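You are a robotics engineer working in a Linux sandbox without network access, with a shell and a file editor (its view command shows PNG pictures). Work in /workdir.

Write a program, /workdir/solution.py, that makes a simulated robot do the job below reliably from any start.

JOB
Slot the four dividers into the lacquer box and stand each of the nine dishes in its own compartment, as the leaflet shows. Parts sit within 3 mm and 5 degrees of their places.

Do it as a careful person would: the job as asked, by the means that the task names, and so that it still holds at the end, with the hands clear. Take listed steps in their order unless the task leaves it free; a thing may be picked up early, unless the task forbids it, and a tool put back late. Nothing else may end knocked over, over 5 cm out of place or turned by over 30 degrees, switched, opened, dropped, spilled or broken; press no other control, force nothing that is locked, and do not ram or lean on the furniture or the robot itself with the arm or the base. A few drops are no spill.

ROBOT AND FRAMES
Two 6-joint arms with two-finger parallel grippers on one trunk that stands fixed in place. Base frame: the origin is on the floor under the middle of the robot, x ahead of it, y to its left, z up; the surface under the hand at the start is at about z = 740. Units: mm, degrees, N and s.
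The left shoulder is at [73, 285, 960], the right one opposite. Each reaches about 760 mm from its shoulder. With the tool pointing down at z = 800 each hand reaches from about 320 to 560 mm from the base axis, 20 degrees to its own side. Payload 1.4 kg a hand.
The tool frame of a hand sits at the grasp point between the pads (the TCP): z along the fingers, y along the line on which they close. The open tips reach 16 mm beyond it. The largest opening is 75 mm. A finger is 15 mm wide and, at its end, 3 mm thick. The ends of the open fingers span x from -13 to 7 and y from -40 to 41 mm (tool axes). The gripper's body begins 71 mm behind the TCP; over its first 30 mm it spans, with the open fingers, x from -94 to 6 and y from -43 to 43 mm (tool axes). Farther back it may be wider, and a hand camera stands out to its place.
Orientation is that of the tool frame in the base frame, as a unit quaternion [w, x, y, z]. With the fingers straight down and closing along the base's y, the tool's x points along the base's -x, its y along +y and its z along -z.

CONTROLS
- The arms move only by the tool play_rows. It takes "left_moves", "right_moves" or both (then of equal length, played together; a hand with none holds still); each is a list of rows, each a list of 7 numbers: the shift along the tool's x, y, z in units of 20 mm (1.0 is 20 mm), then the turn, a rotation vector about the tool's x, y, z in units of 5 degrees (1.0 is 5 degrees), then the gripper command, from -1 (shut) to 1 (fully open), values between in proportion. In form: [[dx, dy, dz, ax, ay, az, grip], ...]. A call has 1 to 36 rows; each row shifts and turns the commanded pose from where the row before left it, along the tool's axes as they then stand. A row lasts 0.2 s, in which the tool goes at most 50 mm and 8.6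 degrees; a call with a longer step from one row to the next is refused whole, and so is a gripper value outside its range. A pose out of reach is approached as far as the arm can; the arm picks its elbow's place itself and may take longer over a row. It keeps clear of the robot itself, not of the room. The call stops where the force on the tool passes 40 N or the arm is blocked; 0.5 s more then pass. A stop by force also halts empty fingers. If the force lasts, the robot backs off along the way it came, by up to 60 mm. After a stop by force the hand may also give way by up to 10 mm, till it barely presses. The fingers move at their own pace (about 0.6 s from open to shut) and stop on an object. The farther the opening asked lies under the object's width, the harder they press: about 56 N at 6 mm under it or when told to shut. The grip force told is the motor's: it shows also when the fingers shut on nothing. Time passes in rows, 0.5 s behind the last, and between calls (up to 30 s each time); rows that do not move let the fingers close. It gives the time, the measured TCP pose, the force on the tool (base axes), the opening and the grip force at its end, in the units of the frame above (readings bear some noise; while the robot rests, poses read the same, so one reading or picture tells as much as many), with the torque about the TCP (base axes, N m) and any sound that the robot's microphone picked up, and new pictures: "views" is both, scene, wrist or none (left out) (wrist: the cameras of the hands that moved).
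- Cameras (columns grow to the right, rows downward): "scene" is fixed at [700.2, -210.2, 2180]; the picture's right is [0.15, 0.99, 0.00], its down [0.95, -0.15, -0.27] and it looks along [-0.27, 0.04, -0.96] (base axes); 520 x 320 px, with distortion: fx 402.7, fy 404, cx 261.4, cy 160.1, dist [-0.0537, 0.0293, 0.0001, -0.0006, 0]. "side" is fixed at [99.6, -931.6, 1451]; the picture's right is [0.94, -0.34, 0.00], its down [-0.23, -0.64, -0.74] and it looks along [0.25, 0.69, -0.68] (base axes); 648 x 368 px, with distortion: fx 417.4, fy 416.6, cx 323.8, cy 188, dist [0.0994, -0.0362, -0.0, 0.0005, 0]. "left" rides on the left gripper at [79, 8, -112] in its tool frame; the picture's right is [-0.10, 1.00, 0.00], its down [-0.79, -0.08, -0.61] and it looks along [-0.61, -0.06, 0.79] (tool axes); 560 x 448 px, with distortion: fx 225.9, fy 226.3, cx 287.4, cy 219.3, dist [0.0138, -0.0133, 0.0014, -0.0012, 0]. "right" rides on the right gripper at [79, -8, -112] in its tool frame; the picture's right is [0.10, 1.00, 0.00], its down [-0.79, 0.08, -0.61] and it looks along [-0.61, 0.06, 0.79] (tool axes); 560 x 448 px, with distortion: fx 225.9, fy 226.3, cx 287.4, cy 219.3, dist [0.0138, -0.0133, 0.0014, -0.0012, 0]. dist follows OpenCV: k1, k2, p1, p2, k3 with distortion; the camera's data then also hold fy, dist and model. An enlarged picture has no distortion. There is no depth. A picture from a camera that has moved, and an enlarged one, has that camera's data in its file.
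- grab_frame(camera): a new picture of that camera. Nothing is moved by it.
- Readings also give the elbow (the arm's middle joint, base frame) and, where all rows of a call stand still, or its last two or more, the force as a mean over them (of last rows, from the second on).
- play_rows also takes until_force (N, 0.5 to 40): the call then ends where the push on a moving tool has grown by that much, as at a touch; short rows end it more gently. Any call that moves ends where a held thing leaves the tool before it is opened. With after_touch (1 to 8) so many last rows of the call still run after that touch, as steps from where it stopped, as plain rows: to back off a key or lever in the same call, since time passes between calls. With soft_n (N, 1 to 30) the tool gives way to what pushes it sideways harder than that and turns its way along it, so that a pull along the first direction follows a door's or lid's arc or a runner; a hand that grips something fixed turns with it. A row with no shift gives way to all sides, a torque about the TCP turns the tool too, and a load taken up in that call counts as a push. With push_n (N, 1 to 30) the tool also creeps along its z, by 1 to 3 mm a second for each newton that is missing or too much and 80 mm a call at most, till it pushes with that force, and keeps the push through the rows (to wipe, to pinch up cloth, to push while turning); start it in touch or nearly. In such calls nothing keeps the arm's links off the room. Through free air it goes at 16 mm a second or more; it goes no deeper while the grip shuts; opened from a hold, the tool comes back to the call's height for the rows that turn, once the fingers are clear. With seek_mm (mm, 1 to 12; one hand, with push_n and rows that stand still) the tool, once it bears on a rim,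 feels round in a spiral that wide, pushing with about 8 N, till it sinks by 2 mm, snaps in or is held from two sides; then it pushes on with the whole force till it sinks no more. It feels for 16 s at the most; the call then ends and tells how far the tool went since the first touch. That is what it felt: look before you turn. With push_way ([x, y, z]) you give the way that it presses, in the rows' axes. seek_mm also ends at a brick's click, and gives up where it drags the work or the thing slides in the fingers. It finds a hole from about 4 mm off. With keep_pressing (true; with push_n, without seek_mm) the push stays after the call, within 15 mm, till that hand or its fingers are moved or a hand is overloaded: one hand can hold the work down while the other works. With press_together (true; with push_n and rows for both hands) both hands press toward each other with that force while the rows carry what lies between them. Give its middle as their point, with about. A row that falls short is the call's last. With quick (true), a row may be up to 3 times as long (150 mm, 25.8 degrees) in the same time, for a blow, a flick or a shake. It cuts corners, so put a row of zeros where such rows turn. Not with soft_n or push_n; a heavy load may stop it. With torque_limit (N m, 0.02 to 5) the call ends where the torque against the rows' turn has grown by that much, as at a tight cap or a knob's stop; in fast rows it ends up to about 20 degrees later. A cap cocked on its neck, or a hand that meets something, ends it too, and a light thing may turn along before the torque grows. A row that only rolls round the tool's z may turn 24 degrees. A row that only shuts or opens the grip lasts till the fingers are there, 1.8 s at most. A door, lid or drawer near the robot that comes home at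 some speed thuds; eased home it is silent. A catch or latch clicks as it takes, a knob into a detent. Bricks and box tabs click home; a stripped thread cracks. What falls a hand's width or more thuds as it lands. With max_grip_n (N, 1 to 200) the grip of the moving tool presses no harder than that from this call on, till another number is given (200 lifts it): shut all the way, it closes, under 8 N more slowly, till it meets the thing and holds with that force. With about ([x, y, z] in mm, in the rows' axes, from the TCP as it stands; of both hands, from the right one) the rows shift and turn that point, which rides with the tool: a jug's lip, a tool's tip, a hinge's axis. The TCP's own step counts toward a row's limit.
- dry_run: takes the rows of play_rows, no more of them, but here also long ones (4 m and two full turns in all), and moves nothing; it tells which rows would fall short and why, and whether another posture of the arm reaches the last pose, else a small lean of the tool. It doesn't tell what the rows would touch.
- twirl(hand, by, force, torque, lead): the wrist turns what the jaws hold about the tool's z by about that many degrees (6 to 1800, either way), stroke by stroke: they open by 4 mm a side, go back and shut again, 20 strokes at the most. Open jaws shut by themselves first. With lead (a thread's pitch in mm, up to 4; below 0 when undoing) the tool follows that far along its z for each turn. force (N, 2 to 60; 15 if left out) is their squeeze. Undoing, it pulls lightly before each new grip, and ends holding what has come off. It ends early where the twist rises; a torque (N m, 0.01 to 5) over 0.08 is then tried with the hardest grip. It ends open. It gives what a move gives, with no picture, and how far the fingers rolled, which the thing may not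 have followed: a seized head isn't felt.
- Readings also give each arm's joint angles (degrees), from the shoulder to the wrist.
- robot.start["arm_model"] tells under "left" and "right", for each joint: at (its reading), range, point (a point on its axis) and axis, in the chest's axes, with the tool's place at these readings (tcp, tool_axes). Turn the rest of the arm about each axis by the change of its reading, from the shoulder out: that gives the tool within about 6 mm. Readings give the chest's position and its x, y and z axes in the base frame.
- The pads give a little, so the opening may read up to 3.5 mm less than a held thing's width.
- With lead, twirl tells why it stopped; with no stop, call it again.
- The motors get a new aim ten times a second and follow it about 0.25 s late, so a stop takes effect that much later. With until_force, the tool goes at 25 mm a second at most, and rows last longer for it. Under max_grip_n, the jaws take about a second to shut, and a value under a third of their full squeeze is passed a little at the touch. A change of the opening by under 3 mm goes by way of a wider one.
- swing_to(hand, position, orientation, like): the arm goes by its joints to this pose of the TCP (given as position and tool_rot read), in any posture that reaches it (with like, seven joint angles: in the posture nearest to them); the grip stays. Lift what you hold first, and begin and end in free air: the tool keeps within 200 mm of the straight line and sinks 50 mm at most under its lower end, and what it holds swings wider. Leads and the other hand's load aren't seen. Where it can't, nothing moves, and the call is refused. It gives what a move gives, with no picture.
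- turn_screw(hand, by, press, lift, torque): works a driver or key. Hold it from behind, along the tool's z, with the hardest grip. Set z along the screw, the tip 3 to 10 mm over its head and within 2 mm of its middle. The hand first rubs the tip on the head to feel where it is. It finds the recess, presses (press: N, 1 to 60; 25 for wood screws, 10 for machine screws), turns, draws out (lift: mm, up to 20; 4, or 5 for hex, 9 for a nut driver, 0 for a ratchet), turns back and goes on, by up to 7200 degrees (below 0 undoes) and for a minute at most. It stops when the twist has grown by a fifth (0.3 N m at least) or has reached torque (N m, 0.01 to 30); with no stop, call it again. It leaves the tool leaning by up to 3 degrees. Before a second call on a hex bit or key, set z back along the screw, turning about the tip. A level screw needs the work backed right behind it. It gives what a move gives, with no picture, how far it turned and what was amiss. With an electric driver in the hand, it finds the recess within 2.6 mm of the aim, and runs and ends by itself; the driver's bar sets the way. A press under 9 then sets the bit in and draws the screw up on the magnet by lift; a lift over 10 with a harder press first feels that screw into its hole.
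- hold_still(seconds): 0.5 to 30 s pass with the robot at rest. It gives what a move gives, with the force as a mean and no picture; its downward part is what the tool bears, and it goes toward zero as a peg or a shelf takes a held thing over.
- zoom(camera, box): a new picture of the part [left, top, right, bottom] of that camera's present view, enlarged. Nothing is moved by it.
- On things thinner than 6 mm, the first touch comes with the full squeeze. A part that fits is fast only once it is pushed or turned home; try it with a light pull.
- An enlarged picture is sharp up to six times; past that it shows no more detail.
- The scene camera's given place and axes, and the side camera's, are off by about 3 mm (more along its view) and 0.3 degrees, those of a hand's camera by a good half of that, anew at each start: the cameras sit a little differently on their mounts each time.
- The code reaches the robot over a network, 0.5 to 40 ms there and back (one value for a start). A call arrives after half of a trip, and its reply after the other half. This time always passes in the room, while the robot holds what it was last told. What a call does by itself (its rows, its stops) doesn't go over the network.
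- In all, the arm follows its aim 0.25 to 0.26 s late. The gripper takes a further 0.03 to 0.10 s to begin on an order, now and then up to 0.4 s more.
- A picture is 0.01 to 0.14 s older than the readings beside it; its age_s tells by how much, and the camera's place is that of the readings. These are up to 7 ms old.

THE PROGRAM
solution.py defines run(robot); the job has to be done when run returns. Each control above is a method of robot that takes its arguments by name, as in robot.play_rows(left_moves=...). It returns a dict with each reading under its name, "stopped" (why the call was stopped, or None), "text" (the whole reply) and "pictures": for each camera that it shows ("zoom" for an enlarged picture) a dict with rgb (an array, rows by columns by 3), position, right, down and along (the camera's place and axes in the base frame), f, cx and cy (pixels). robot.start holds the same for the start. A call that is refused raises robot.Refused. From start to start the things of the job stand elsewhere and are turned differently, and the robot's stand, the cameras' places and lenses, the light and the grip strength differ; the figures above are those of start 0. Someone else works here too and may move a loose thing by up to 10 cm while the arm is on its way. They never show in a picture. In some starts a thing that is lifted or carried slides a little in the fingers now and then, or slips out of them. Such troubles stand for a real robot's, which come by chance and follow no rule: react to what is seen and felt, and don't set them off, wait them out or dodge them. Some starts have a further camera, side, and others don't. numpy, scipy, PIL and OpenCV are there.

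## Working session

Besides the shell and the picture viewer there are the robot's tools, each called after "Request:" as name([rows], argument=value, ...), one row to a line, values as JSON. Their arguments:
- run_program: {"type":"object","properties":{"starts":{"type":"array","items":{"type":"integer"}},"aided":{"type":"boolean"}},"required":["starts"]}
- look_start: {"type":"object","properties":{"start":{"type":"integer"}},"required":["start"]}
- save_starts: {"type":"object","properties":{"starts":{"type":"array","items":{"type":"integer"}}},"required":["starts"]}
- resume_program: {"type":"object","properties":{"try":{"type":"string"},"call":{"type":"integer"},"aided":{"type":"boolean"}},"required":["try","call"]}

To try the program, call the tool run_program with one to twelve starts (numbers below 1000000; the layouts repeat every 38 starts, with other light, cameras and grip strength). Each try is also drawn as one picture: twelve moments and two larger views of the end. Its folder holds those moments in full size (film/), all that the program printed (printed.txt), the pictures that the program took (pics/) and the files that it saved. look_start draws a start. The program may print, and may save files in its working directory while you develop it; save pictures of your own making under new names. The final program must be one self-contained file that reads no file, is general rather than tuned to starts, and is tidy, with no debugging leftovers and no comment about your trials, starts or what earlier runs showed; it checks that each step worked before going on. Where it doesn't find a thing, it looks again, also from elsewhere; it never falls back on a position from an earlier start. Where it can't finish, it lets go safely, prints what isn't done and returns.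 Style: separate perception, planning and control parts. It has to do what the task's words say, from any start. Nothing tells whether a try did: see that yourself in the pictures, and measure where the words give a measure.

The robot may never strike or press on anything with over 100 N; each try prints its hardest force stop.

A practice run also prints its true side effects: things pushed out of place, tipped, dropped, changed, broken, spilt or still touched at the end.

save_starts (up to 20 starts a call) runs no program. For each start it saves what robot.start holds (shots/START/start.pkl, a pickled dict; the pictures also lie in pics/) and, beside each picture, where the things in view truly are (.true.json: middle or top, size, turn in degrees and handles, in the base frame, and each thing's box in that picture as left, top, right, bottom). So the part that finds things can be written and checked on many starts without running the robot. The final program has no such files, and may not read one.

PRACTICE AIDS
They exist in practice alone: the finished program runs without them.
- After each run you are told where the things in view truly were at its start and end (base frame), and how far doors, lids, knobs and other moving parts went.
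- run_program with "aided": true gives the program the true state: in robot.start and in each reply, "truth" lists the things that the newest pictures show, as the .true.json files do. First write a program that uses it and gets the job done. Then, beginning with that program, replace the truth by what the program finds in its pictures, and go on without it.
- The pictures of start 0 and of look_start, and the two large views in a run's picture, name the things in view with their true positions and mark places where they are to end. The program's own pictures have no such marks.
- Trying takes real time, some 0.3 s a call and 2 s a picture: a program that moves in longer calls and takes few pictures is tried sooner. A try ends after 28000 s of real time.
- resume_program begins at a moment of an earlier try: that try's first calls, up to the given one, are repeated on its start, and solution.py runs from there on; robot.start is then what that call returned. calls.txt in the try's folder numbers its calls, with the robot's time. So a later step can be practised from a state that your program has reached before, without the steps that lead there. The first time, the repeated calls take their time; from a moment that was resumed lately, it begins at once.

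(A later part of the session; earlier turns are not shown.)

```bash
cd /workdir; cat src/p2_shapes.py src/p3_survey.py
```

```text
BAR_CONTRAST = {("plain", "tray"): WOODINESS, ("plain", "box"): LIGHTNESS,
                ("black", "tray"): -BLUENESS, ("black", "box"): -REDNESS}
BAR_BLOOM = {"plain": 0.1, "black": -0.03}      # a light thing looks a little wider than it is, a dark one narrower


def box_outline(eye, filled=()):
    """The rim and the slots, and the top edges of the dividers that are in; filled lists (kind, pose)."""
    edges = []
    pieces = ((-113, -SLOT_AT - 7), (-SLOT_AT + 7, SLOT_AT - 7), (SLOT_AT + 7, 113))
    for quarter in range(4):
        wall = level_pose((0, 0, 0), 90 * quarter)
        lines = [edge_line((BOX_OUTER, -119, BOX_TOP), (BOX_OUTER, 119, BOX_TOP), X, LIGHTNESS, 4)
                 ] if eye @ wall[:3, 0] < BOX_OUTER else []
        lines += [edge_line((BOX_INNER, a, BOX_TOP), (BOX_INNER, b, BOX_TOP), -X, REDNESS, 4) for a, b in pieces]
        for slot in (-SLOT_AT, SLOT_AT):
            mouth = apply(wall, (BOX_LINER, slot, 0))
            free = all(abs(apply(inv(frame), mouth)[1]) > 5 for _, frame in filled)
            if free and BOX_LINER - eye @ wall[:3, 0] > 0.2 * eye[2]:
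                lines += [edge_line((BOX_LINER, slot + side * SLOT_HALF, 10), (BOX_LINER, slot + side * SLOT_HALF, 25),
                                    side * Y, GLOW) for side in (-1, 1)]
        edges.append(moved_edges(wall, np.concatenate(lines)))
    for kind, frame in filled:
        across = apply(inv(frame), eye)[1]
        for side in (-1, 1):
            if kind == "plain" or side * across < BAR_SIDE:
                toward, measure = (-side * Y, LIGHTNESS) if kind == "plain" else (side * Y, REDNESS)
                edges += [moved_edges(frame, edge_line((a, side * BAR_SIDE, BAR_TOP), (b, side * BAR_SIDE, BAR_TOP),
                                                       toward, measure, 4)) for a, b in pieces]
    return np.concatenate(edges)


def fit_box(view, filled, guess, doubt, tool, hidden, share):
    """Fit the box in a hand's view. The rim's many parallel edges allow false fits, so a poor one has to recur to count."""
    outline, doubt, chance = partial(box_outline, filled=filled), np.repeat([doubt, doubt / 3], 3), np.random.default_rng(0)
    fits = []
    for scatter, width in ((0, 1), (0, 0.35), (0.6, 1), (0.75, 1), (0.85, 1), (0.95, 1), (1, 1)):
        pivot = tool @ nudge(chance.normal(size=6) * scatter * doubt)
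        fits.append(fit_shape(view, outline, pivot @ inv(tool) @ guess, width * doubt, pivot, hidden))
        best = [fit for fit in fits if all(fit.share > other.share - 0.02 for other in fits)]
        if best[0].holds(share if len(best) > 2 else 0.85):
            break
    return best[0]


def bar_outline(eye, kind, ground):
    """A divider's silhouette against the tray or the box, and the edges of its top face.

    Black lacquer mirrors the ground where it is seen at a grazing angle, and is as dark as its top where it is not.
    """
    contrast = BAR_CONTRAST[kind, ground]
    half, middle = np.array([BAR_HALF, BAR_SIDE + BAR_BLOOM[kind], BAR_TOP / 2]), Z * BAR_TOP / 2
    edges = []
    for first, second in itertools.combinations((X, -X, Y, -Y, -Z, Z), 2):
        along = np.cross(first, second)
        seen = [(eye - middle) @ face > half @ np.abs(face) for face in (first, second)]
        crease = all(seen) and second[2] > 0
        if along.any() and (seen[0] != seen[1] or crease):
            centre, reach = middle + half * (first + second), (half - 0.8) * along
            line = edge_line(centre - reach, centre + reach, -first if seen[1] else -second,
                             ANY_CHANGE if crease else contrast, np.abs(along) @ (2.5, 0.4, 1.5))
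            facing = unit(eye - line[:, 0]) @ (first if seen[0] else second)
            edges.append(line if kind == "plain" else line[facing < 0.35 if crease else facing > 0.15])
    edges = np.concatenate(edges)
    in_notch = (np.abs(np.abs(edges[:, 0, 0]) - SLOT_AT) < NOTCH_MOUTH) & ((edges[:, 0, 2] > 1) == (kind == "plain"))
    return edges[~in_notch]


def bar_ends_there(view, bar, kind, ground):
    """Whether the divider's colour stops at its near end. Its long edges fit as well when it lies farther along."""
    inside = np.linspace((3 - BAR_HALF, 0, BAR_TOP), (8 - BAR_HALF, 0, BAR_TOP), 5)
    end_face_shows = apply(inv(bar), view.pose[:3, 3])[0] < -BAR_HALF
    beyond = inside - 11 * X - Z * BAR_TOP * end_face_shows
    pixels = view.project(apply(bar, np.stack([inside, beyond])))
    on, off = np.median(view.colours(pixels), 1)
    return (on - off) @ BAR_CONTRAST[kind, ground] > 12 or not view.shows(pixels[1], 0 * view.hidden).any()


def dish_outline(eye, sunk=False):
    """Both edges of a dish's rim, as far as the food leaves them free, and its silhouette unless it is sunk in the box."""
    outward, aside = circle(72), np.hypot(*eye[:2]) + 1
    along, ahead = np.cross(Z, outward), outward @ eye
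    steepness, behind = (eye[2] - DISH_RIM) / aside, -ahead / aside

    def arc(radius, height, shown):
        return edge_samples(outward * radius + Z * height, along, outward - Z, ANY_CHANGE)[shown]

    lip = DISH_RIM + np.clip(1 - steepness, 0, 0.9)     # it is rounded, so its outline lies higher when seen from the side
    edges = [arc(DISH_RADIUS, lip, behind < max(0.6 * steepness, -0.2)),
             arc(DISH_MOUTH, DISH_RIM, (behind < 0.4 * steepness - 0.1) & (steepness > 0))]
    (hip_radius, hip_height), (foot_radius, foot_height) = DISH_HIP, DISH_FOOT
    if not sunk:
        foot = outward * foot_radius + Z * foot_height
        past_hip = (foot + (eye - foot) * hip_height / max(eye[2], hip_height))[:, :2]
        from_below = behind < -0.6 * steepness - 0.3
        edges += [arc(*DISH_HIP, (ahead > DISH_RADIUS + 0.2 * abs(eye[2])) | from_below),
                  arc(*DISH_FOOT, (np.linalg.norm(past_hip, axis=1) > hip_radius + 1) & (behind < -0.3) | from_below)]
    if abs(steepness) < 1.7:
        for side in (-1, 1):
            flank = turn(Z * side * np.degrees(np.arccos(DISH_RADIUS / aside))) @ unit(eye * [1, 1, 0])
            top, hip = flank * DISH_RADIUS + Z * DISH_RIM, flank * hip_radius + Z * hip_height
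            edges.append(edge_line(top, (top + hip) / 2 if sunk else hip, flank, ANY_CHANGE, 2.2)[1:])
    return np.concatenate(edges)


def wall_is_plain(view, dish, hidden):
    """Whether the picture is smooth where this dish's wall would be. If not, the fit has taken the food for the wall."""
    eye, outward = apply(inv(dish), view.pose[:3, 3]), circle(48)
    pixels = view.project(apply(dish, 25 * outward[:, None] + np.outer(np.linspace(12, 31, 12), Z)))
    shown = view.shows(pixels, hidden) & (outward @ eye > DISH_RADIUS + 0.3 * np.linalg.norm(eye))[:, None]
    jumps = np.linalg.norm(np.diff(view.colours(pixels), axis=1), axis=-1)[shown[:, 1:] & shown[:, :-1]] > 20
    return jumps.sum() <= 0.35 * len(jumps) + 2


def fit_dish(view, guess, doubt, pivot, hidden, sunk):
    """Fit a dish near its guess. Stripes in the food can lead a wide search astray, so narrow ones follow if need be."""
    best = Fit(guess, 0.0, 0)
    for shift, width in zip((0 * X, 0 * X, -Z, X, -X, Y, -Y, Z, -2 * Z), (1, *[0.4] * 8)):
        start = pivot @ pose(shift * doubt[:3]) @ inv(pivot) @ guess
        fit = fit_shape(view, partial(dish_outline, sunk=sunk), start, np.repeat([width, 1], 3) * doubt, pivot, hidden)
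        if fit.holds(best.share + 0.04) and wall_is_plain(view, fit.pose, hidden):
            best = fit
        if best.holds(0.8):
            break
    return best


def find_held_dish(view, tool, held):
    """A dish's pose in the tool's frame. If it does not show where it was, it has slid or turned between the pads."""
    middle = pose(apply(held, DISH_MIDDLE))

    def fit_from(x, z, roll, doubt=(3, 0.4, 3, 1, 6, 1)):
        pivot = tool @ middle @ nudge((x, 0, z, 0, roll, 0))
        return fit_shape(view, dish_outline, pivot @ inv(middle) @ held, doubt, pivot)

    def merit(fit):
        return fit.share if fit.count >= 60 and wall_is_plain(view, fit.pose, view.hidden) else 0.0

    unmoved = merit(fit_from(0, 0, 0, (1, 0.4, 2, 0.3, 3, 0.3)))
    if unmoved > 0.8:
        return held
    best = max(itertools.starmap(fit_from, itertools.product((-12, 0, 12), (-8, 2, 14), range(-45, 46, 15))), key=merit)
    return inv(tool) @ best.pose if merit(best) > max(0.65, unmoved + 0.15) else held


def leaflet_outline(eye):
    up = turn(Y * LEAFLET_LEAN) @ Z * LEAFLET_LENGTH
    sides = [edge_line(side * LEAFLET_HALF, side * LEAFLET_HALF + up, -side, Z, 6) for side in (Y, -Y)]
    return np.concatenate(sides + [edge_line(-Y * LEAFLET_HALF, Y * LEAFLET_HALF, unit(up), Z, 6)])


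def cuboid(low, high):
    return np.array([[x, y, z] for x in (low[0], high[0]) for y in (low[1], high[1]) for z in (low[2], high[2])], float)


BAR_HULL = cuboid((-BAR_HALF, -BAR_SIDE, 0), (BAR_HALF, BAR_SIDE, BAR_TOP))
DISH_HULL, DISH_WALL, DISH_BASE, DISH_FOOD = (
    np.concatenate([circle(24) * radius + Z * height for radius, height in profile])
    for profile in (((DISH_RADIUS, 2), (DISH_RADIUS, DISH_RIM)), (DISH_HIP, (DISH_RADIUS, DISH_RIM)),
                    (DISH_FOOT, (DISH_FOOT[0], DISH_HIP[1])), ((DISH_MOUTH, DISH_RIM), (15, DISH_TOP))))
LEAFLET_HULL = np.array([turn(Y * LEAFLET_LEAN) @ (0, y * (LEAFLET_HALF + 5), z * (LEAFLET_LENGTH + 5))
                         for y in np.linspace(-1, 1, 9) for z in np.linspace(0, 1, 7)])
PLATE_HULL = np.array(list(itertools.product(*map(np.linspace, *ARM_PLATE, (8, 29, 2)))))


def finger_sections(opening, side):
    """The corners of each section of one finger, in the tool's frame."""
    return np.array([[(x, side * (opening / 2 + y), z) for x in (back, FINGER_FRONT) for y in (0, thickness)]
                     for z, back, thickness in FINGER])


def gripper_solids(tool, opening):
    solids = [cuboid((-95, -45, -100), (8, 45, -55))]
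    for side in (-1, 1):
        sections = finger_sections(opening, side)
        solids += [np.concatenate(pair) for pair in zip(sections, sections[1:])]
    return [apply(tool, solid) for solid in solids]


def finger_outline(eye, opening):
    """The fingers' silhouette as the hand's own camera sees it, in the tool's frame."""
    inner = [(-9, 0.56, 13), (-16, 0.61, 6), (-24.3, 1.17, -2), (-33.5, 2.13, -10), (-45, 3.32, -20)]
    outer = [(FINGER_FRONT, y, z) for y, z in
             ((2.8, 13), (4.13, 6), (5.61, -2), (6.9, -10), (10.52, -20), (14.81, -30), (18.9, -40))]
    chains = [(np.array(chain) + Y * opening / 2) * (1, side, 1) for side in (-1, 1) for chain in (inner, outer)]
    return np.concatenate([edge_samples(np.linspace(a, b, 5, endpoint=False), unit(b - a), Y, ANY_CHANGE)
                           for chain in chains for a, b in zip(chain, chain[1:])])




# ======================================================================================================
# Perception: the table as the fixed camera shows it
# ======================================================================================================

TABLE_COLOUR = np.array([165.0, 133.0, 92.0])

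# How each dish looks from above: red, green, blue and their spread in rings from its middle out to its rim.
DISH_RINGS = (0, 7, 13, 18, 22, 25.5)
DISH_LOOKS = {
    "black bean": ((42, 39, 37, 27), (43, 40, 38, 25), (41, 38, 35, 24), (53, 49, 45, 39), (173, 166, 157, 62)),
    "egg roll": ((217, 186, 66, 19), (214, 185, 65, 21), (206, 171, 72, 39), (97, 71, 38, 68), (69, 66, 81, 38)),
    "kelp roll": ((91, 81, 53, 81), (73, 71, 48, 66), (56, 53, 37, 33), (57, 47, 25, 35), (161, 136, 75, 51)),
    "fish cake": ((207, 156, 164, 66), (200, 135, 153, 57), (154, 100, 110, 76), (76, 57, 52, 62), (81, 68, 56, 38)),
    "prawn": ((96, 84, 49, 37), (188, 109, 75, 63), (161, 101, 69, 67), (68, 76, 49, 36), (86, 120, 104, 34)),
    "chestnut": ((176, 134, 24, 49), (205, 166, 42, 56), (170, 130, 32, 54), (113, 79, 29, 36), (114, 79, 82, 32)),
    "lotus root": ((219, 211, 197, 49), (183, 172, 154, 75), (208, 199, 182, 63), (137, 132, 113, 98), (90, 96, 61, 32)),
    "salmon roe": ((176, 63, 29, 26), (171, 62, 27, 23), (165, 60, 28, 24), (120, 51, 32, 39), (140, 120, 109, 44)),
    "carrot": ((142, 129, 46, 46), (180, 108, 41, 55), (153, 85, 36, 74), (101, 54, 32, 49), (164, 119, 115, 49)),
}
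DISH_GLAZES = {"black bean": (210, 207, 196), "egg roll": (70, 89, 136), "kelp roll": (198, 170, 69),
               "fish cake": (62, 52, 49), "prawn": (76, 145, 134), "chestnut": (125, 79, 119),
               "lotus root": (91, 120, 62), "salmon roe": (167, 162, 148), "carrot": (220, 171, 174)}
DISH_LIES = [pose(Z * height, turn(tilt * axis))
             for tilt, count in ((0, 3), (30, 6), (60, 10), (90, 18), (120, 10), (150, 6), (180, 1))
             for axis in circle(count) for height in ((-6, 10, 24) if tilt < 45 else (0,))]


def wooden(chart):
    """The cells that have about the colour of the table top."""
    return ((chart.red > 70) & (np.abs(chart.green - 0.8 * chart.red) < 0.12 * chart.red)
            & (np.abs(chart.blue - 0.55 * chart.red) < 0.17 * chart.red))


def white_balance(view):
    """The gains that give the table top its usual colour."""
    chart = Chart(view, TABLE_Z, 10.0, (330, -550), (900, 650))
    wood = wooden(chart)
    return TABLE_COLOUR / np.median(chart.rgb[wood], 0) if wood.sum() > 300 else np.ones(3)


def stitched(whole, tiles, scale):
    """One sharp view from enlarged parts of a picture, each brought to the exposure of the whole."""
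    def lens(view):
        return np.array([[view.focal[0], 0, view.centre[0]], [0, view.focal[1], view.centre[1]], [0, 0, 1]]
                        ) @ view.pose[:3, :3].T

    size = tuple(int(length) for length in whole.size * scale)
    total, weights = np.zeros(size[::-1] + (3,), np.float32), np.full(size[::-1] + (1,), 1e-6, np.float32)
    for tile in tiles:
        pixels = np.stack(np.meshgrid(*map(np.arange, tile.size)), -1)
        rays = np.dstack([pixels, np.ones(pixels.shape[:2])]) @ inv(lens(tile)).T
        wanted = whole.colours(whole.project(whole.pose[:3, 3] + 1000 * rays))
        gain = (cv2.blur(wanted, (81, 81)) + 2) / (cv2.blur(tile.rgb, (81, 81)) + 2)
        weight = np.minimum(pixels, tile.size - 1 - pixels).min(-1, keepdims=True).astype(np.float32)
        warp = np.diag([scale, scale, 1.0]) @ lens(whole) @ inv(lens(tile))
        total += cv2.warpPerspective(tile.rgb * gain * weight, warp, size)
        weights += cv2.warpPerspective(weight, warp, size)[..., None]
    right, down, along, position = whole.pose[:3].T
    (focal_x, focal_y), (centre_x, centre_y) = whole.focal * scale, whole.centre * scale
    return View(dict(rgb=total / weights * white_balance(whole), position=position, right=right, down=down, along=along,
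                     f=focal_x, fy=focal_y, cx=centre_x, cy=centre_y))


class Chart:
    """A view redrawn on a level plane. Rows run along x and columns along y."""

    def __init__(self, view, height, step, low=WORK_AREA[0], high=WORK_AREA[1]):
        self.step = step
        self.places = np.dstack(np.meshgrid(np.arange(low[0], high[0], step), np.arange(low[1], high[1], step),
                                            [height], indexing="ij"))
        pixels = view.project(self.places)
        self.rgb = view.colours(pixels) * view.shows(pixels)[..., None]
        self.red, self.green, self.blue = np.moveaxis(self.rgb, -1, 0)

    def offsets(self, reach, yaw=0.0):
        """The coordinates of a kernel's cells, in axes turned by yaw."""
        span = np.arange(-int(reach / self.step), int(reach / self.step) + 1) * self.step
        return np.moveaxis(np.dstack(np.meshgrid(span, span, indexing="ij")) @ turn(Z * yaw)[:2, :2], -1, 0)

    @staticmethod
    def mean_under(image, cells):
        return cv2.filter2D(image.astype(np.float32), -1, (cells / cells.sum()).astype(np.float32),
                            borderType=cv2.BORDER_CONSTANT)

    def rectangles(self, mask, half, border, yaws):
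        """For each cell, how well a rectangle there is filled by the mask with a free border, and its best yaw."""
        scores = []
        for yaw in yaws:
            along, across = self.offsets(np.hypot(*half) + 1.5 * border, yaw)
            beyond = np.maximum(np.abs(along) - half[0], np.abs(across) - half[1])
            scores.append(self.mean_under(mask, beyond <= 0) - self.mean_under(mask, (beyond > 0) & (beyond <= border)))
        return np.max(scores, 0), np.asarray(yaws)[np.argmax(scores, 0)]

    def peaks(self, score, least, spacing):
        """The cells that are the best of their neighbourhood, the best first."""
        window = np.ones((2 * int(spacing / self.step) + 1,) * 2, np.uint8)
        cells = np.argwhere((score >= least) & (score == cv2.dilate(score, window)))
        return sorted(map(tuple, cells), key=lambda cell: -score[cell])


def find_table(view):
    """The least and the greatest x and y of the table top within the work area."""
    chart = Chart(view, TABLE_Z, 6.0)
    top = cv2.morphologyEx(np.uint8(wooden(chart) & (chart.blue < 0.68 * chart.red)), cv2.MORPH_OPEN, np.ones((4, 4)))
    return np.percentile(chart.places[top > 0, :2], (0, 100), 0) if top.any() else np.array(WORK_AREA)


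def find_box(view, filled):
    """The box's pose, or None. filled lists the dividers that are in it."""
    chart = Chart(view, TABLE_Z + BOX_TOP, 4.0)
    lacquer = np.clip(4 * (chart.red - chart.green - 2 * np.abs(chart.green - chart.blue)) / (chart.red + 20) - 1, 0, 1)
    score, yaw = chart.rectangles(lacquer, (BOX_INNER, BOX_INNER), 16, range(-45, 45, 3))
    guesses = [level_pose(chart.places[cell] - Z * BOX_TOP, yaw[cell]) for cell in chart.peaks(score, 0.04, 30)[:4]]
    fit = best_fit(view, lambda eye: box_outline(eye, filled), guesses, (5, 5, 0.01, 0.01, 0.01, 2))
    return fit.pose if fit.holds(0.6) else None


def find_leaflet(view):
    """The pose of the middle of the leaflet's lower edge, or None."""
    chart = Chart(view, TABLE_Z, 4.0, low=(330, -550), high=(1000, 600))
    paper = ((chart.blue > 0.74 * chart.red) & (chart.blue < 1.1 * chart.red) & (chart.blue > 115)).astype(np.uint8)
    patches, _ = cv2.findContours(paper, cv2.RETR_EXTERNAL, cv2.CHAIN_APPROX_SIMPLE)
    if not patches:
        return None
    sheet = cv2.fillConvexPoly(0 * paper, cv2.convexHull(max(patches, key=cv2.contourArea)), 1)
    guesses = []
    for yaw in range(-20, 21, 5):
        back, along = chart.offsets(LEAFLET_HALF + 50, yaw)
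        inside = (back > 0) & (back < 25) & (np.abs(along) < LEAFLET_HALF)
        around = (np.abs(back) < 25) & (np.abs(along) < LEAFLET_HALF + 35) & ~inside
        score = chart.mean_under(sheet, inside) - chart.mean_under(sheet, around)
        guesses += [level_pose(chart.places[cell], yaw) for cell in chart.peaks(score, 0.4, 40)[:1]]
    fit = best_fit(view, leaflet_outline, guesses, (6, 10, 0.01, 0.01, 0.01, 2))
    return fit.pose if fit.holds(0.4) else None


def find_racked_bars(view):
    """The dividers that stand on the blue tray, as (kind, pose)."""
    chart = Chart(view, TRAY_Z + BAR_TOP / 2, 2.5)
    tray = ((chart.blue > 1.15 * chart.red) & (chart.blue > 62)).astype(np.uint8)
    gaps = cv2.morphologyEx(tray, cv2.MORPH_BLACKHAT, np.ones((13, 13), np.uint8))
    score, yaw = chart.rectangles(gaps, (BAR_HALF, 6), 12, range(-40, 41, 2))
    bars = []
    for cell in chart.peaks(score, 0.15, 25)[:8]:
        guess = level_pose(chart.places[cell] - Z * BAR_TOP / 2, yaw[cell])
        fits = {kind: fit_shape(view, partial(bar_outline, kind=kind, ground="tray"), guess, (4, 3, 0.01, 0.01, 0.01, 1))
                for kind in ("plain", "black")}
        kind = "plain" if looks_plain(view, fits["plain"].pose) else "black"
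        if fits[kind].holds(0.55) and all(distance(fits[kind].pose, other) > 20 for _, other in bars):
            bars.append((kind, fits[kind].pose))
    return bars


def looks_plain(view, bar):
    top = apply(bar, np.linspace((-100, 0, BAR_TOP), (100, 0, BAR_TOP), 40))
    red, green, blue = np.median(view.colours(view.project(top)[None])[0], 0)
    return green > 1.1 * blue + 8


def ring_looks(chart):
    """For each cell, the mean colour and its spread in each ring round it."""
    radius = np.hypot(*chart.offsets(DISH_RINGS[-1]))
    layers = np.dstack([chart.rgb, (chart.rgb ** 2).sum(-1)])
    rings = np.stack([chart.mean_under(layers, (radius >= inner) & (radius < outer))
                      for inner, outer in zip(DISH_RINGS, DISH_RINGS[1:])], 2)
    rings[..., 3] = np.sqrt(np.maximum(rings[..., 3] - (rings[..., :3] ** 2).sum(-1), 0))
    return rings


def dish_likeness(chart):
    """For each dish and cell, how alike the rings round the cell are to that dish, whatever the light."""
    def pattern(rings):
        level = rings[..., :3].mean((-1, -2), keepdims=True) * np.float32([1, 1, 1, 0])
        flat = (rings - level).reshape(rings.shape[:-2] + (-1,))
        return flat / np.hypot(np.linalg.norm(flat, axis=-1, keepdims=True), 20)

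    seen, flaw = pattern(ring_looks(chart)), 0.6 * np.maximum(0.55 - roundness(chart), 0)
    return {name: seen @ pattern(np.float32(look)) - flaw for name, look in DISH_LOOKS.items()}


def roundness(chart):
    """For each cell, how well the edges at a lip's distance run round it, from -1 to 1."""
    along_x, along_y = np.gradient(chart.rgb, axis=(0, 1))
    strength = (along_x ** 2 + along_y ** 2).sum(-1) + 20
    doubled = [(along_x ** 2 - along_y ** 2).sum(-1) / strength, 2 * (along_x * along_y).sum(-1) / strength]
    x, y = chart.offsets(DISH_RADIUS + 2)
    lip, bearing = np.abs(np.hypot(x, y) - (DISH_RADIUS + DISH_MOUTH) / 2) < 2.5, np.arctan2(y, x)
    return sum(cv2.filter2D(part, -1, lip * wave(2 * bearing) / lip.sum()) for part, wave in zip(doubled, (np.cos, np.sin)))


def find_dishes(view, box):
    """The pose of each dish that can be seen standing."""
    chart = Chart(view, TRAY_Z - 2 + DISH_RIM, 1.6)
    sightings = [(score[cell], name, chart.places[cell])
                 for name, score in dish_likeness(chart).items() for cell in chart.peaks(score, 0.8, 20)[:4]]
    dishes = {}
    for _, name, rim in sorted(sightings, key=lambda sighting: -sighting[0]):
        sunk = np.abs(apply(inv(box), rim)[:2]).max() < BOX_OUTER
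        if sunk:
            rim = view.on_plane(view.project(rim), TABLE_Z + BOX_FLOOR + DISH_RIM)[0]
        place = rim - Z * DISH_RIM
        if name not in dishes and all(np.linalg.norm(place - other[:3, 3]) > 45 for other in dishes.values()):
            fit = fit_shape(view, partial(dish_outline, sunk=sunk), pose(place), (1.5, 1.5, 0.01, 0.01, 0.01, 0.01))
            if fit.holds(0.5):
                dishes[name] = fit.pose
    return dishes


def glaze_likeness(rgb, name):
    """How alike these colours are to the glaze of a dish, from 0 to 1."""
    red, green, blue = np.moveaxis(np.log((rgb + 12) / np.add(DISH_GLAZES[name], 12)), -1, 0)
    return np.exp(-8 * (red - green) ** 2 - 5.5 * (green - blue) ** 2 - (red + green + blue) ** 2 / 9)


def find_glaze(view, name):
    """Places where the glaze of a dish shows in a patch of its size, the likeliest first."""
    chart = Chart(view, TABLE_Z + BOX_FLOOR + DISH_RADIUS, 3.0)
    glaze, radius = glaze_likeness(chart.rgb, name), np.hypot(*chart.offsets(45))
    score = chart.mean_under(glaze, radius < DISH_RADIUS) - 1.5 * chart.mean_under(glaze, np.abs(radius - 39) < 6)
    return [chart.places[cell] for cell in chart.peaks(score, 0.12, 30)]


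def fit_stray_dish(view, name, point, floor):
    """The pose of a dish near this point, whichever way it lies, or None. Its outline and its glaze both have to fit."""
    glaze, centre = glaze_likeness(view.smooth, name), Z * DISH_TOP / 2

    def overlap(dish):
        solids = [apply(dish, DISH_WALL), apply(dish, DISH_BASE)]
        body, near = (view.covered(solids, margin) > view.hidden for margin in (0, 10))
        food = (view.covered([apply(dish, DISH_FOOD)], 0) > 0) & (apply(inv(dish), view.pose[:3, 3])[2] > DISH_RIM)
        return glaze[body > food].sum() / ((body > food).sum() + glaze[near > body].sum() + 0.2 * glaze[food].sum() + 1)

    def refit(guess, doubt, freedom=2.0):
        return fit_shape(view, dish_outline, guess, doubt * np.array([1, 1] + [freedom] * 4), pose(apply(guess, centre)))

    def at_rest(fit, tilt, anchor, height, margin):
        """The dish as it would rest on the floor at this tilt, with its anchor at this height, if that fits as well."""
        (resting,) = view.on_plane(view.project(apply(fit.pose, anchor)), floor + height)
        righting = turn(unit(np.cross(Z, fit.pose[:3, 2])) * (tilt - tilt_of(fit.pose)))
        settled = refit(pose(resting, righting @ fit.pose[:3, :3]) @ pose(-anchor), 1.5, 0.1)
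        return settled if settled.share >= fit.share - margin else fit

    guesses, chance = [pose(point) @ lie @ pose(-centre) for lie in DISH_LIES], np.random.default_rng(0)
    for doubt, keep in ((6, 12), (3, 6), (1.5, 1)):
        fits = [refit(pose(chance.normal(size=3) * doubt * (0.5, 0.5, 1)) @ guess, doubt) for guess in guesses]
        fits = sorted(fits, key=lambda fit: -fit.share - overlap(fit.pose))[:keep]
        guesses = [fit.pose for fit in fits] * 2
    (fit,) = fits
    if tilt_of(fit.pose) < 45:
        fit = at_rest(fit, 0, Z * DISH_RIM, DISH_RIM, 0.2 if fit.pose[2, 3] < floor - 3 else 0.0)
    elif abs(tilt_of(fit.pose) - 90) < 12:
        fit = at_rest(fit, 90, centre, DISH_RADIUS, 0.2)
    return fit.pose if fits[0].holds(0.75, 60) and overlap(fit.pose) > 0.2 and apply(fit.pose, centre)[2] > floor + 10 else None


def find_free_spots(view, things):
    """Places among the things where a dish can stand: the wood of the table or of a tray runs on all round them."""
    chart = Chart(view, TRAY_Z - 2, 4.0)
    red, green, blue = np.moveaxis(np.log(cv2.GaussianBlur(chart.rgb, (0, 0), 1) + 10), -1, 0)
    disc = (np.hypot(*chart.offsets(DISH_RADIUS + 22)) < DISH_RADIUS + 20).astype(np.uint8)
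    change = sum(cv2.morphologyEx(layer, cv2.MORPH_GRADIENT, disc) for layer in (green / 3, red - green, green - blue))
    among = cv2.convexHull(np.float32([frame[:2, 3] for frame in things]))
    spots = []
    for place in chart.places[(change < 0.42) & (red > blue + 0.2)]:
        if (cv2.pointPolygonTest(among, tuple(place[:2]), False) > 0
                and all(np.linalg.norm(place - other) > 26 for other in spots)):
            spots.append(place)
    return [pose(place) for place in spots]
```

```bash
cd /workdir; cat src/p4_plan.py
```

```text
# ======================================================================================================
# Planning: what goes where, how to hold it, and by which way
# ======================================================================================================

# The leaflet's steps, in the box's frame: plain dividers across, black ones over them, then the dishes row by row.
SLOTS = ([("plain", level_pose((x, 0, BOX_FLOOR), 90)) for x in (SLOT_AT, -SLOT_AT)]
         + [("black", level_pose((0, y, BOX_FLOOR), 0)) for y in (-SLOT_AT, SLOT_AT)])
ROWS = (("black bean", "egg roll", "kelp roll"), ("fish cake", "prawn", "chestnut"),
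        ("lotus root", "salmon roe", "carrot"))
CELLS = {name: pose((2 * SLOT_AT * (1 - row), 2 * SLOT_AT * (1 - column), BOX_FLOOR))
         for row, names in enumerate(ROWS) for column, name in enumerate(names)}

PARKED = {"left": np.array([55.0, -10, 115, 75, 0, 0]), "right": np.array([-100.0, -10, 115, 75, 0, 0])}
# Views of the box for calibration: ahead of its middle, aside, above the table, turned, and least lean.
CALIBRATION_VIEWS = ((-20, 0, 165, 0, 5), (0, 20, 140, 50, 5), (0, -20, 130, -50, 5), (-10, 0, 90, 0, -5),
                     (50, 0, 90, 0, 30), (-30, 50, 85, 30, 0), (-30, -50, 85, -30, 0), (-70, 0, 90, 0, 15))
# Views of a single dish: how far beyond it the fingers hang, and how the hand is turned.
CLOSE_VIEWS = ((0, 0), (20, 50), (20, -50), (60, 85), (60, -85), (100, 85), (100, -85), (-50, 0), (-100, 0), (-160, 0), (-220, 0))
HALF_TURN = level_pose((0, 0, 0), 180)
BAR_OPENING, BAR_RELEASE, DISH_OPENING = 26.0, 14.0, 63.0
SURE_REACH = 705.0              # beyond this, only a look from near by tells whether the fingertips get to a dish
RAKE_RUN_UP = 14.0              # a divider that is to draw a dish nearer comes down so far beside it
BAR_SLOPE = 3.0                 # a divider goes in with the end under the camera lower by this angle


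def title(name):
    return f"{name} {'dish' if name in CELLS else 'divider'}"


@dataclass
class Layout:
    """Where the things are believed to be."""
    box: np.ndarray = None
    leaflet: np.ndarray = None
    racked: list = field(default_factory=list)      # loose dividers, as (kind, pose)
    filled: list = field(default_factory=list)      # dividers that are in, as (kind, pose in the box's frame)
    dishes: dict = field(default_factory=dict)
    placed: set = field(default_factory=set)        # dishes that were seen to stand in their places
    spots: list = field(default_factory=list)       # where a dish could stand, if nothing else does
    table: np.ndarray = None

    def on_table(self, point, margin):
        return np.all((point[:2] > self.table[0] - margin) & (point[:2] < self.table[1] + margin))

    def is_far(self, name):
        return all(np.hypot(*(self.dishes[name][:3, 3] - root)[:2]) > SURE_REACH for root in ARM_ROOT.values())

    def in_box(self, points, margin=0.0):
        return np.abs(apply(inv(self.box), points)[..., :2]).max(-1) < BOX_OUTER + margin

    def has_room(self, name, place):
        return all(distance(upright(frame), place) > 58 for other, frame in self.dishes.items() if other != name)

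    def rests(self, name, near, cells=True):
        """Free places where this dish can be put down for a while, the nearest first."""
        places = [spot for spot in self.spots if not self.in_box(spot[:3, 3], DISH_RADIUS + 10)]
        places += [self.box @ cell for other, cell in CELLS.items() if other != name and cells]
        return sorted(filter(partial(self.has_room, name), places), key=partial(distance, near))

    def beside(self, bar):
        """A place on the tray between the clips of this divider and the next ones, on the side with more room."""
        return max((bar @ pose(side * 25 * Y) for side in (-1, 1)),
                   key=lambda place: min((distance(place, other) for _, other in self.racked), default=0))

    def solids(self, model, without=None):
        """What is in an arm's way."""
        wall = ((BOX_LINER, -BOX_OUTER, 0), (BOX_OUTER, BOX_OUTER, BOX_TOP))
        bar = ((-BAR_HALF, -BAR_SIDE, 0), (BAR_HALF, BAR_SIDE, BAR_TOP))
        solids = [Solid(np.eye(4), (-2000, -2000, 0), (2000, 2000, TABLE_Z - 2)), Solid(model.base, *ARM_PLATE, 9),
                  Solid(np.eye(4), (-2000, WALL_Y, 0), (2000, 2000, 2000))]
        if self.box is not None:
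            solids += [Solid(self.box @ level_pose((0, 0, 0), 90 * quarter), *wall) for quarter in range(4)]
            solids += [Solid(self.box @ frame, *bar) for _, frame in self.filled]
        for _, frame in self.racked:
            solids += [Solid(frame, *bar), Solid(frame, *BAR_CLIP), Solid(frame @ HALF_TURN, *BAR_CLIP)]
        solids += [Solid(frame, (0, 0, 0), (0, 0, DISH_TOP), DISH_RADIUS)
                   for name, frame in self.dishes.items() if name != without]
        if self.leaflet is not None:
            sheet = self.leaflet @ pose(rotation=turn(Y * LEAFLET_LEAN))
            solids.append(Solid(sheet, (-3, -LEAFLET_HALF - 3, 0), (15, LEAFLET_HALF + 3, LEAFLET_LENGTH + 10)))
        return solids


@dataclass
class Solid:
    """A cuboid between two corners, widened sideways by a radius."""
    frame: np.ndarray
    low: tuple
    high: tuple
    radius: float = 0.0

    def distance(self, points):
        local = (points - self.frame[:3, 3]) @ self.frame[:3, :3]
        x, y, up = np.moveaxis(np.maximum(self.low - local, local - self.high), -1, 0)
        out = np.hypot(np.maximum(x, 0), np.maximum(y, 0)) + np.minimum(np.maximum(x, y), 0) - self.radius
        return np.hypot(np.maximum(out, 0), np.maximum(up, 0)) + np.minimum(np.maximum(out, up), 0)


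@dataclass
class Grasp:
    tool: np.ndarray        # the tool's pose in the part's frame
    cost: float
    firm: bool = True       # good for a long way and for an exact end
    short: float = 0.0      # by how much the fingers should go farther, if the arm is long enough


@dataclass
class Station:
    """How a hand stands at one end of a move."""
    spin: np.ndarray        # how the grasp is turned on the part, as a pose
    way: np.ndarray         # the shift by which it comes and leaves


@dataclass
class Move:
    side: str
    grasp: Grasp
    pick: Station
    cost: float
    stopover: np.ndarray = None     # where a dish is put down to be taken anew
    stroke: np.ndarray = None       # the poses through which a divider goes to draw a dish nearer


@dataclass
class Load:
    """The part in the hand."""
    name: str               # a dish's name or a divider's kind
    pose: np.ndarray        # in the tool's frame
    grasp: Grasp
    stopover: np.ndarray = None
    setbacks: int = 0

    def corners(self, tool):
        return apply(tool @ self.pose, DISH_HULL if self.name in CELLS else BAR_HULL)

    def balls(self):
        balls = DISH_BALLS if self.name in CELLS else BAR_BALLS
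        return np.column_stack([apply(self.pose, balls[:, :3]), balls[:, 3]])


def hand_pose(point, yaw=0.0, lean=0.0, bank=0.0, pad=(0, 0, 0)):
    """The tool's pose that brings the place pad on the fingers to point. A positive lean lowers the camera."""
    rotation = turn(Z * yaw) @ turn(X * bank) @ turn(-Y * lean) @ TOOL_DOWN
    return pose(point - rotation @ np.asarray(pad, float), rotation)


def hand_balls(side, opening):
    """The hand as balls (x, y, z, radius) in the tool's frame, a small margin included."""
    balls = [(*HAND_CAMERA + Y * (8 if side == "left" else -8), 16), (55, 0, -117, 12), (28, 0, -117, 12),
             (-44, -20, -72, 36), (-44, 20, -72, 36), (-44, 0, -120, 38), (-44, 0, -166, 42)]
    balls += [(x, y, z, 5) for x in (-94, -44, 6) for y in (-43, 0, 43) for z in (-62, -100)]
    for z in (16, 8, 0, -10, -20, -32, -45, -57):
        back, thickness = (np.interp(-z, -FINGER[:, 0], FINGER[:, k]) for k in (1, 2))
        balls += [(x, sign * (opening / 2 + y), z, 1.5 - z / 25) for sign in (-1, 1)
                  for x, y in ((back, 0), (back, thickness), ((back + FINGER_FRONT) / 2, thickness),
                               (FINGER_FRONT, thickness), (FINGER_FRONT, 0))]
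    return np.array(balls, float)


# A divider's lower edge, and the same with room for its far end to sag on the way.
EDGE_BALLS = np.array([(x, 0, 3, 5) for x in np.linspace(-BAR_HALF, BAR_HALF, 25)])
BAR_BALLS = np.array([(x, y, min(z, -4 - x / 8), radius) for x, y, z, radius in EDGE_BALLS])
DISH_BALLS = np.array([(*point, 6) for height in (6, 31) for point in circle(12) * 20 + height * Z])


def clearance(tools, balls, solids):
    """The least gap between the balls and the solids, for each tool pose."""
    centres = np.einsum("nij,bj->nbi", tools[:, :3, :3], balls[:, :3]) + tools[:, None, :3, 3]
    gaps = np.full(len(tools), 50.0)
    for solid in solids:
        near = solid.distance(tools[:, :3, 3]) < 230
        gaps[near] = np.minimum(gaps[near], (solid.distance(centres[near]) - balls[:, 3]).min(1))
    return gaps


def strain(model, tools):
    """How awkward the postures for these poses are; infinite for those that the arm cannot hold steadily."""
    joints = model.joints(tools)
    _, _, elbow, pitch, sideways, roll = np.moveaxis(np.abs(joints), -1, 0)
    excess = np.stack([(model.least_elbow + 32 - elbow) / 14, (elbow - 135) / 15, (pitch - 78) / 6, sideways / 35, (roll - 90) / 20])
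    possible = (joints > JOINT_MIN + 2).all(-1) & (joints < JOINT_MAX - 2).all(-1) & (elbow > model.least_elbow)
    unlucky = sum(4 * np.exp(-(((joints - posture) / 15) ** 2).sum(-1)) for posture in model.setbacks)
    return np.where(possible, (np.maximum(excess, 0) ** 2).sum(0) + unlucky, np.inf)


def screened(model, tools, points):
    """Whether the arms' plate is in the way, or nearly, when the hand's camera looks from these poses at these points."""
    cameras = tools[..., :3, :3] @ HAND_CAMERA + tools[..., :3, 3]
    return Solid(model.base, *ARM_PLATE).distance(np.linspace(cameras, points, 12)).min(0) < 8


def stations(model, place, grasps, spins, ways, balls, solids, spin_costs=0.0):
    """For each grasp, the cost of holding a part at this place, and the best way to stand there."""
    tools = place @ spins @ np.array([grasp.tool for grasp in grasps])[:, None]

    def add_cost(cost, shift, weight):
        open_ = np.isfinite(cost)
        if open_.any():
            cost[open_] += weight * strain(model, pose(shift) @ tools[open_])
            open_ = np.isfinite(cost)
            gaps = clearance(pose(shift) @ tools[open_], balls, solids)
            cost[open_] += np.where(gaps < 0, np.inf, 2 * weight * np.exp(-np.abs(gaps) / 4))
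        return cost

    there = add_cost(np.zeros(tools.shape[:2]) + spin_costs, np.zeros(3), 1.0)
    costs, chosen = np.full(len(grasps), np.inf), [None] * len(grasps)
    for rank, way in enumerate(ways):
        total = np.where(np.isinf(costs)[:, None], there + 3 * rank, np.inf)
        total = add_cost(add_cost(total, way, 0.2), way / 2, 0.1)
        left = tools[np.isfinite(total)]
        total[np.isfinite(total)] += np.where(screened(model, pose(way) @ left, left[:, :3, 3]), np.inf, 0)
        for index in np.flatnonzero(np.isfinite(total).any(1)):
            costs[index], chosen[index] = total[index].min(), Station(spins[total[index].argmin()], way)
    return costs, chosen


def viewpoint(model, layout, point, yaw, least_lean):
    """An easy and clear pose for looking down from about this point, or None."""
    tools = np.array([hand_pose(point, yaw, lean) for lean in sorted(range(least_lean, 50, 5), key=abs)])
    easy = (strain(model, tools) < 2) & (clearance(tools, hand_balls(model.side, FULL_OPENING), layout.solids(model)) > 18)
    return tools[easy.argmax()] if easy.any() else None


def calibration_views(model, layout):
    """Poses for looking at the box, each chosen with the model as it has been learnt by then."""
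    frame = level_pose(layout.box[:3, 3], bearing(layout.box[:3, 3] - ARM_ROOT[model.side]))
    tools = (viewpoint(model, layout, apply(frame, (ahead, aside, height)), yaw_of(frame) + yaw, least_lean)
             for ahead, aside, height, yaw, least_lean in CALIBRATION_VIEWS)
    return (tool for tool in tools if tool is not None)


def lookouts(model, layout):
    """Poses from which the hand's camera covers the table as far as the arm reaches."""
    root, outward = ARM_ROOT[model.side], np.sign(ARM_ROOT[model.side][1])
    tools = [viewpoint(model, layout, apply(level_pose(root, outward * yaw), (reach, 0, -30)), outward * yaw, 0)
             for yaw, reach in ((25, 320), (-15, 300), (-55, 360), (-50, 480), (-15, 470), (20, 470))]
    return [tool for tool in tools if tool is not None]


def close_views(models, layout, point):
    """Hands and poses from which a camera sees this point from near by, past the arms' plate."""
    views = []
    for side in sorted(models, key=lambda side: abs(np.linalg.norm(point - ARM_ROOT[side]) - 430)):
        frame = level_pose(point, bearing(point - ARM_ROOT[side]))
        for ahead, yaw in CLOSE_VIEWS:
            tool = viewpoint(models[side], layout, apply(frame, (ahead, 0, 85)), yaw_of(frame) + yaw, -10)
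            if tool is not None and not screened(models[side], pose(-20 * X) @ tool, point - 20 * X):
                views.append((side, tool))
    return views


def side_views(model, layout, bar):
    """Poses from which the camera sees this divider whole and from the side, where its height shows."""
    inward = np.copysign(1, (inv(bar) @ layout.box)[1, 3])
    tools = [viewpoint(model, layout, apply(bar, (along, inward * aside, height)), yaw_of(bar) - inward * yaw, -10)
             for along, aside, height, yaw in ((-10, 80, 90, 20), (-10, -70, 90, -20), (-30, 85, 80, 0),
                                               (-30, -75, 80, 0), (-50, 50, 80, 0))]
    return [tool for tool in tools if tool is not None]


def showing_pose(grasp):
    """The tool's pose for a divider over its slot, so far inward that its end is seen against the box's floor."""
    camera_beyond_end = -BAR_HALF - apply(grasp.tool, HAND_CAMERA)[0]
    return pose(X * np.clip(16 - 0.45 * camera_beyond_end, 0, 22)) @ grasp.tool


def entry_pose(depth, gap, aside, slope, swing):
    """A divider on its way in, in its slot's frame: its low corner is depth under the rim and gap from the wall."""
    return pose((gap - BOX_INNER, aside, BOX_TOP - BOX_FLOOR - depth), turn((0, -slope, swing))) @ pose(X * BAR_HALF)


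def between_pads(part, height):
    """A part's pose in the tool's frame once the pads have closed on it at this height and set it straight."""
    up = unit(part[:3, 2] * [1, 0, 1])
    return pose(apply(part, Z * height) * [1, 0, 1] - up * height, np.column_stack([np.cross(Y, up), Y, up]))


# How a divider stands in its slot's frame when one end or both have stayed on the rim.
HIGH_STANDS = [pose(Z * height, turn(Y * slope)) for height, slope in ((12, 5.6), (12, -5.6), (23, 0))]

# A divider is held near one end, so that the camera looks straight down on that end and its slot.
BAR_GRASPS = [Grasp(hand_pose((-offset, 0, height), lean=lean, pad=8 * Z),
                    ((lean + 5) / 22) ** 2 + ((offset - 55) / 25) ** 2 + (height - 17) / 4)
              for lean in range(-15, 46, 5) for offset in (55, 62, 69, 78, 90, 106) for height in (17, 22)]

# For drawing a far dish nearer, it is held so that it lengthens the arm.
RAKE_GRASPS = [Grasp(hand_pose((-offset, 0, 17), lean=lean, pad=8 * Z), (lean / 18) ** 2)
               for lean in range(35, 56, 5) for offset in (62, 69, 78)]

# A dish is held across its middle. Fingertips alone draw a far one nearer, and a banked hand reaches under the plate.
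DISH_GRASPS = ([Grasp(hand_pose(height * Z, lean=lean, pad=8 * Z), (lean / 28) ** 2 + (height - 26) / 4)
                for lean in range(-25, 51, 5) for height in (26, 31)]
               + [Grasp(hand_pose((5 - short, 0, height), lean=lean, pad=(3, 0, 16)), cost + (short / 4.5) ** 3, False, short)
                  for lean, height, cost in ((50, 26, 7), (56, 26, 8), (59, 28, 9), (62, 30, 10), (64, 33, 12))
                  for short in range(0, 10, 3)]
               + [Grasp(hand_pose(height * Z, lean=lean, bank=bank, pad=8 * Z), (bank / 8) ** 2 + height / 8, False)
                  for lean in (-40, -30, -20) for bank in (-20, 0, 20) for height in (28, 35)])
BAR_WAYS = (58 * Z, 58 * Z - 12 * X)
DISH_WAYS = (50 * Z, 50 * Z - 12 * X, 36 * Z + 36 * X)


def bar_stations(model, layout, place, grasps, opening):
    return stations(model, place, grasps, np.array([np.eye(4), HALF_TURN]), BAR_WAYS,
                    hand_balls(model.side, opening), layout.solids(model))


def plan_bar(models, layout, index, slot):
    """The best way to take one of the standing dividers for this slot, or None."""
    moves, bar = [], layout.racked[index][1]
    afterwards = replace(layout, racked=layout.racked[:index] + layout.racked[index + 1:])
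    for side, model in models.items():
        pick_costs, picks = bar_stations(model, layout, bar, BAR_GRASPS, BAR_OPENING)
        costs = 0.5 * pick_costs + bar_stations(model, afterwards, layout.box @ slot, BAR_GRASPS, BAR_RELEASE)[0]
        moves += [Move(side, grasp, pick, grasp.cost + cost)
                  for grasp, pick, cost in zip(BAR_GRASPS, picks, costs) if np.isfinite(cost)]
    return min(moves, key=lambda move: move.cost, default=None)


def dish_stations(model, layout, name, dish, grasps, rolls=(0,)):
    """The pads may take a dish from any side. A fallen one may stay somewhat askew, since it then tips onto its foot."""
    fallen, balls = tilt_of(dish) > FALLEN, hand_balls(model.side, DISH_OPENING)
    yaws, rolls, skews = np.array(list(itertools.product(range(-180, 180, 10), rolls, range(-26, 27, 13) if fallen else (0,)))).T
    turns = (dish[:3, :3] if fallen else np.eye(3)) @ turn(np.outer(yaws, Z)) @ turn(np.outer(rolls + skews, Y))
    costs = (skews / 13) ** 2
    if fallen:
        balls = np.concatenate([balls, hand_balls(model.side, 2 * DISH_RADIUS + 2)])
        camera_heights = np.array([grasp.tool[:3, :3] @ HAND_CAMERA for grasp in grasps]) @ turns[:, 2].T
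        costs = costs + (np.maximum(60 - camera_heights, 0) / 20) ** 2
    return stations(model, upright(dish), grasps, pose(DISH_MIDDLE, turns) @ pose(-DISH_MIDDLE), DISH_WAYS,
                    balls, layout.solids(model, name), costs)


def plan_rest(model, layout, load, places):
    """The first of these places where the hand can put its load down, turned to suit the hand, and the way there."""
    for place in places:
        if load.name in CELLS:
            place = upright(place)
            (put,) = dish_stations(model, layout, load.name, place, [load.grasp])[1]
        else:
            (put,) = bar_stations(model, layout, place, [load.grasp], BAR_RELEASE)[1]
        if put:
            return place @ put.spin, put.way
    return None


def plan_righting(model, layout, load, place):
    """The grasp by which a held dish is best brought here. It stays as it is unless the dish would not tip onto its foot."""
    if tilt_of(load.grasp.tool @ load.pose) < 30:
        return load.grasp
    grasps = [load.grasp] + [grasp for grasp in DISH_GRASPS if grasp.firm]
    tilts = np.array([tilt_of(grasp.tool @ load.pose) + 4 * (grasp is not load.grasp) for grasp in grasps])
    return grasps[np.argmin(tilts + dish_stations(model, layout, load.name, place, grasps)[0])]


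def plan_dish(models, layout, name, rests=()):
    """The first of the cheapest moves that bring a dish to its compartment, by way of these resting places, or None."""
    places = [layout.dishes[name], layout.box @ CELLS[name], *rests]
    if not layout.has_room(name, places[1]):
        return None
    holding = np.array([grasp.cost for grasp in DISH_GRASPS])
    loose = np.array([not grasp.firm for grasp in DISH_GRASPS])
    points = np.array([place[:3, 3] for place in places])
    lengths = np.linalg.norm(points[:, None] - points, axis=-1)[..., None]
    effort = 5 + holding + lengths * np.where(loose, 0.04, 0.002) + 15 * (layout.in_box(points)[:, None] & loose)
    effort[:, 1] += holding
    if layout.is_far(name):
        effort[0, 1] = np.inf
    sides, steps, picks = list(models), [], []
    for side in sides:
        costs, chosen = zip(*(dish_stations(models[side], layout, name, place, DISH_GRASPS) for place in places))
        steps.append(0.6 * np.array(costs)[:, None] + costs + effort)
        picks.append(chosen[0])
    steps = np.stack(steps, 2)
    totals, onward = dijkstra(steps.min((2, 3)).T, indices=1, return_predecessors=True)
    if onward[0] < 0:
        return None
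    hand, index = np.unravel_index(steps[0, onward[0]].argmin(), steps.shape[2:])
    return Move(sides[hand], DISH_GRASPS[index], picks[hand][index], totals[0], places[onward[0]] if onward[0] > 1 else None)


def plan_turning(models, layout, name):
    """For a fallen dish that cannot be righted as it lies: a move that lays it on its side within easy reach, or None."""
    moves = []
    for side, model in models.items():
        pick_costs, picks = dish_stations(model, layout, name, layout.dishes[name], DISH_GRASPS, rolls=(-90, 90))
        for rest in layout.rests(name, pose(ARM_ROOT[side] + 340 * X))[:4]:
            costs = pick_costs + dish_stations(model, layout, name, rest, DISH_GRASPS)[0]
            moves += [Move(side, grasp, pick, grasp.cost + cost, rest)
                      for grasp, pick, cost in zip(DISH_GRASPS, picks, costs) if np.isfinite(cost)]
    return min(moves, key=lambda move: move.cost, default=None)


def strokes(model, layout, name):
    """The clear ways for a slanting divider to push a dish along a spiral toward the arm, and where the dish then stands."""
    root, solids = ARM_ROOT[model.side], layout.solids(model, name)
    outward = layout.dishes[name][:3, 3] - root
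    reach = np.hypot(*outward[:2])
    for side, slant, gain, slope in itertools.product((-1, 1), range(10, 36, 5), (20, 30, 40), (3, 8, 13)):
        gains = np.linspace(-RAKE_RUN_UP * np.sin(np.radians(slant)), gain, 8)
        bearings = bearing(outward) + side * np.degrees(gains / reach) / np.tan(np.radians(slant))
        dishes = pose(root + Z * outward, turn(np.outer(bearings, Z))) @ pose(np.outer(reach - gains, X), turn(Z * side * slant))
        bars = dishes @ pose((25, -side * (DISH_RADIUS + BAR_SIDE), 12), turn(Y * slope)) @ pose(-X * BAR_HALF)
        if (layout.on_table(dishes[-1, :3, 3], -60) and clearance(raised(dishes[1:], 5), DISH_BALLS, solids).min() > 3
                and clearance(bars, EDGE_BALLS, solids).min() > 3):
            yield bars, dishes[-1]


def plan_rake(models, layout, name):
    """The best way to take the last divider out of the box and draw a far dish nearer with it, or None."""
    moves, bar = [], layout.box @ layout.filled[-1][1]
    holding = np.array([grasp.cost for grasp in DISH_GRASPS])
    for side, model in models.items():
        pick_costs, picks = bar_stations(model, layout, bar, RAKE_GRASPS, BAR_OPENING)
        balls, solids = hand_balls(side, 2 * BAR_SIDE), layout.solids(model)
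        for stroke, place in strokes(model, layout, name):
            costs = pick_costs + [grasp.cost + strain(model, stroke @ grasp.tool).max() for grasp in RAKE_GRASPS]
            clear = [index for index in np.argsort(costs) if np.isfinite(costs[index])
                     and clearance(stroke @ RAKE_GRASPS[index].tool, balls, solids).min() > 3]
            for index in clear[:1]:
                afterwards = (dish_stations(model, layout, name, place, DISH_GRASPS)[0] + holding).min()
                moves.append(Move(side, RAKE_GRASPS[index], picks[index], costs[index] + afterwards, place, stroke))
    return min((move for move in moves if np.isfinite(move.cost)), key=lambda move: move.cost, default=None)


def glide(model, start, end, arch=0.0, held=None, pace=1.0):
    """Postures from one to another, one a row. The tool's height changes evenly, and a held part keeps its tilt."""
    first, last = model.tool(start), model.tool(end)
    rows = max(np.abs(end - start).max() / 4, np.linalg.norm((last - first)[:3, 3]) / 25, arch / 8) / pace
    shares = np.sin(np.linspace(0, np.pi / 2, int(rows + np.sqrt(rows)) + 3)[1:]) ** 2
    path = start + np.outer(shares, end - start)
    if rows * pace < 3:
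        return path
    for joints, share in zip(path[:-1], shares):
        tool, righting = model.tool(joints), np.zeros(3)
        rise = first[2, 3] + share * (last - first)[2, 3] + arch * np.sin(np.pi * share) ** 0.6 - tool[2, 3]
        if held is not None:
            up = unit(((first + share * (last - first)) @ held)[:3, 2])
            righting = np.degrees(np.cross((tool @ held)[:3, 2], up))
        free = [1, 3, 4, 5]
        joints[free] += np.linalg.solve(joint_jacobian(model.tool, joints)[2:, free], [rise, *righting])
    return np.clip(path, JOINT_MIN + 1, JOINT_MAX - 1)


def route(model, start, end, balls, solids, held=None):
    """The plainest path between two postures that keeps clear, or None."""
    def gaps(path):
        return clearance(np.array([model.tool(joints) for joints in path]), balls, solids)

    needed = min(3.0, gaps([start, end]).min() - 1)
    for arch in (0, 15, 35, 70):
        path = glide(model, start, end, arch, held)
        if gaps(path).min() >= needed:
            return path
    for share, (shoulder, elbow) in itertools.product((0.5, 0.0, 1.0), ((15, 100), (10, 85), (25, 75))):
        via = start + share * (end - start)
        via[1:4] = shoulder, elbow, min(via[1:4].sum() - shoulder - elbow, 86)
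        path = np.concatenate([glide(model, start, via, 0, held), glide(model, via, end, 0, held)])
        if gaps(path).min() >= needed:
            return path
    return None
```

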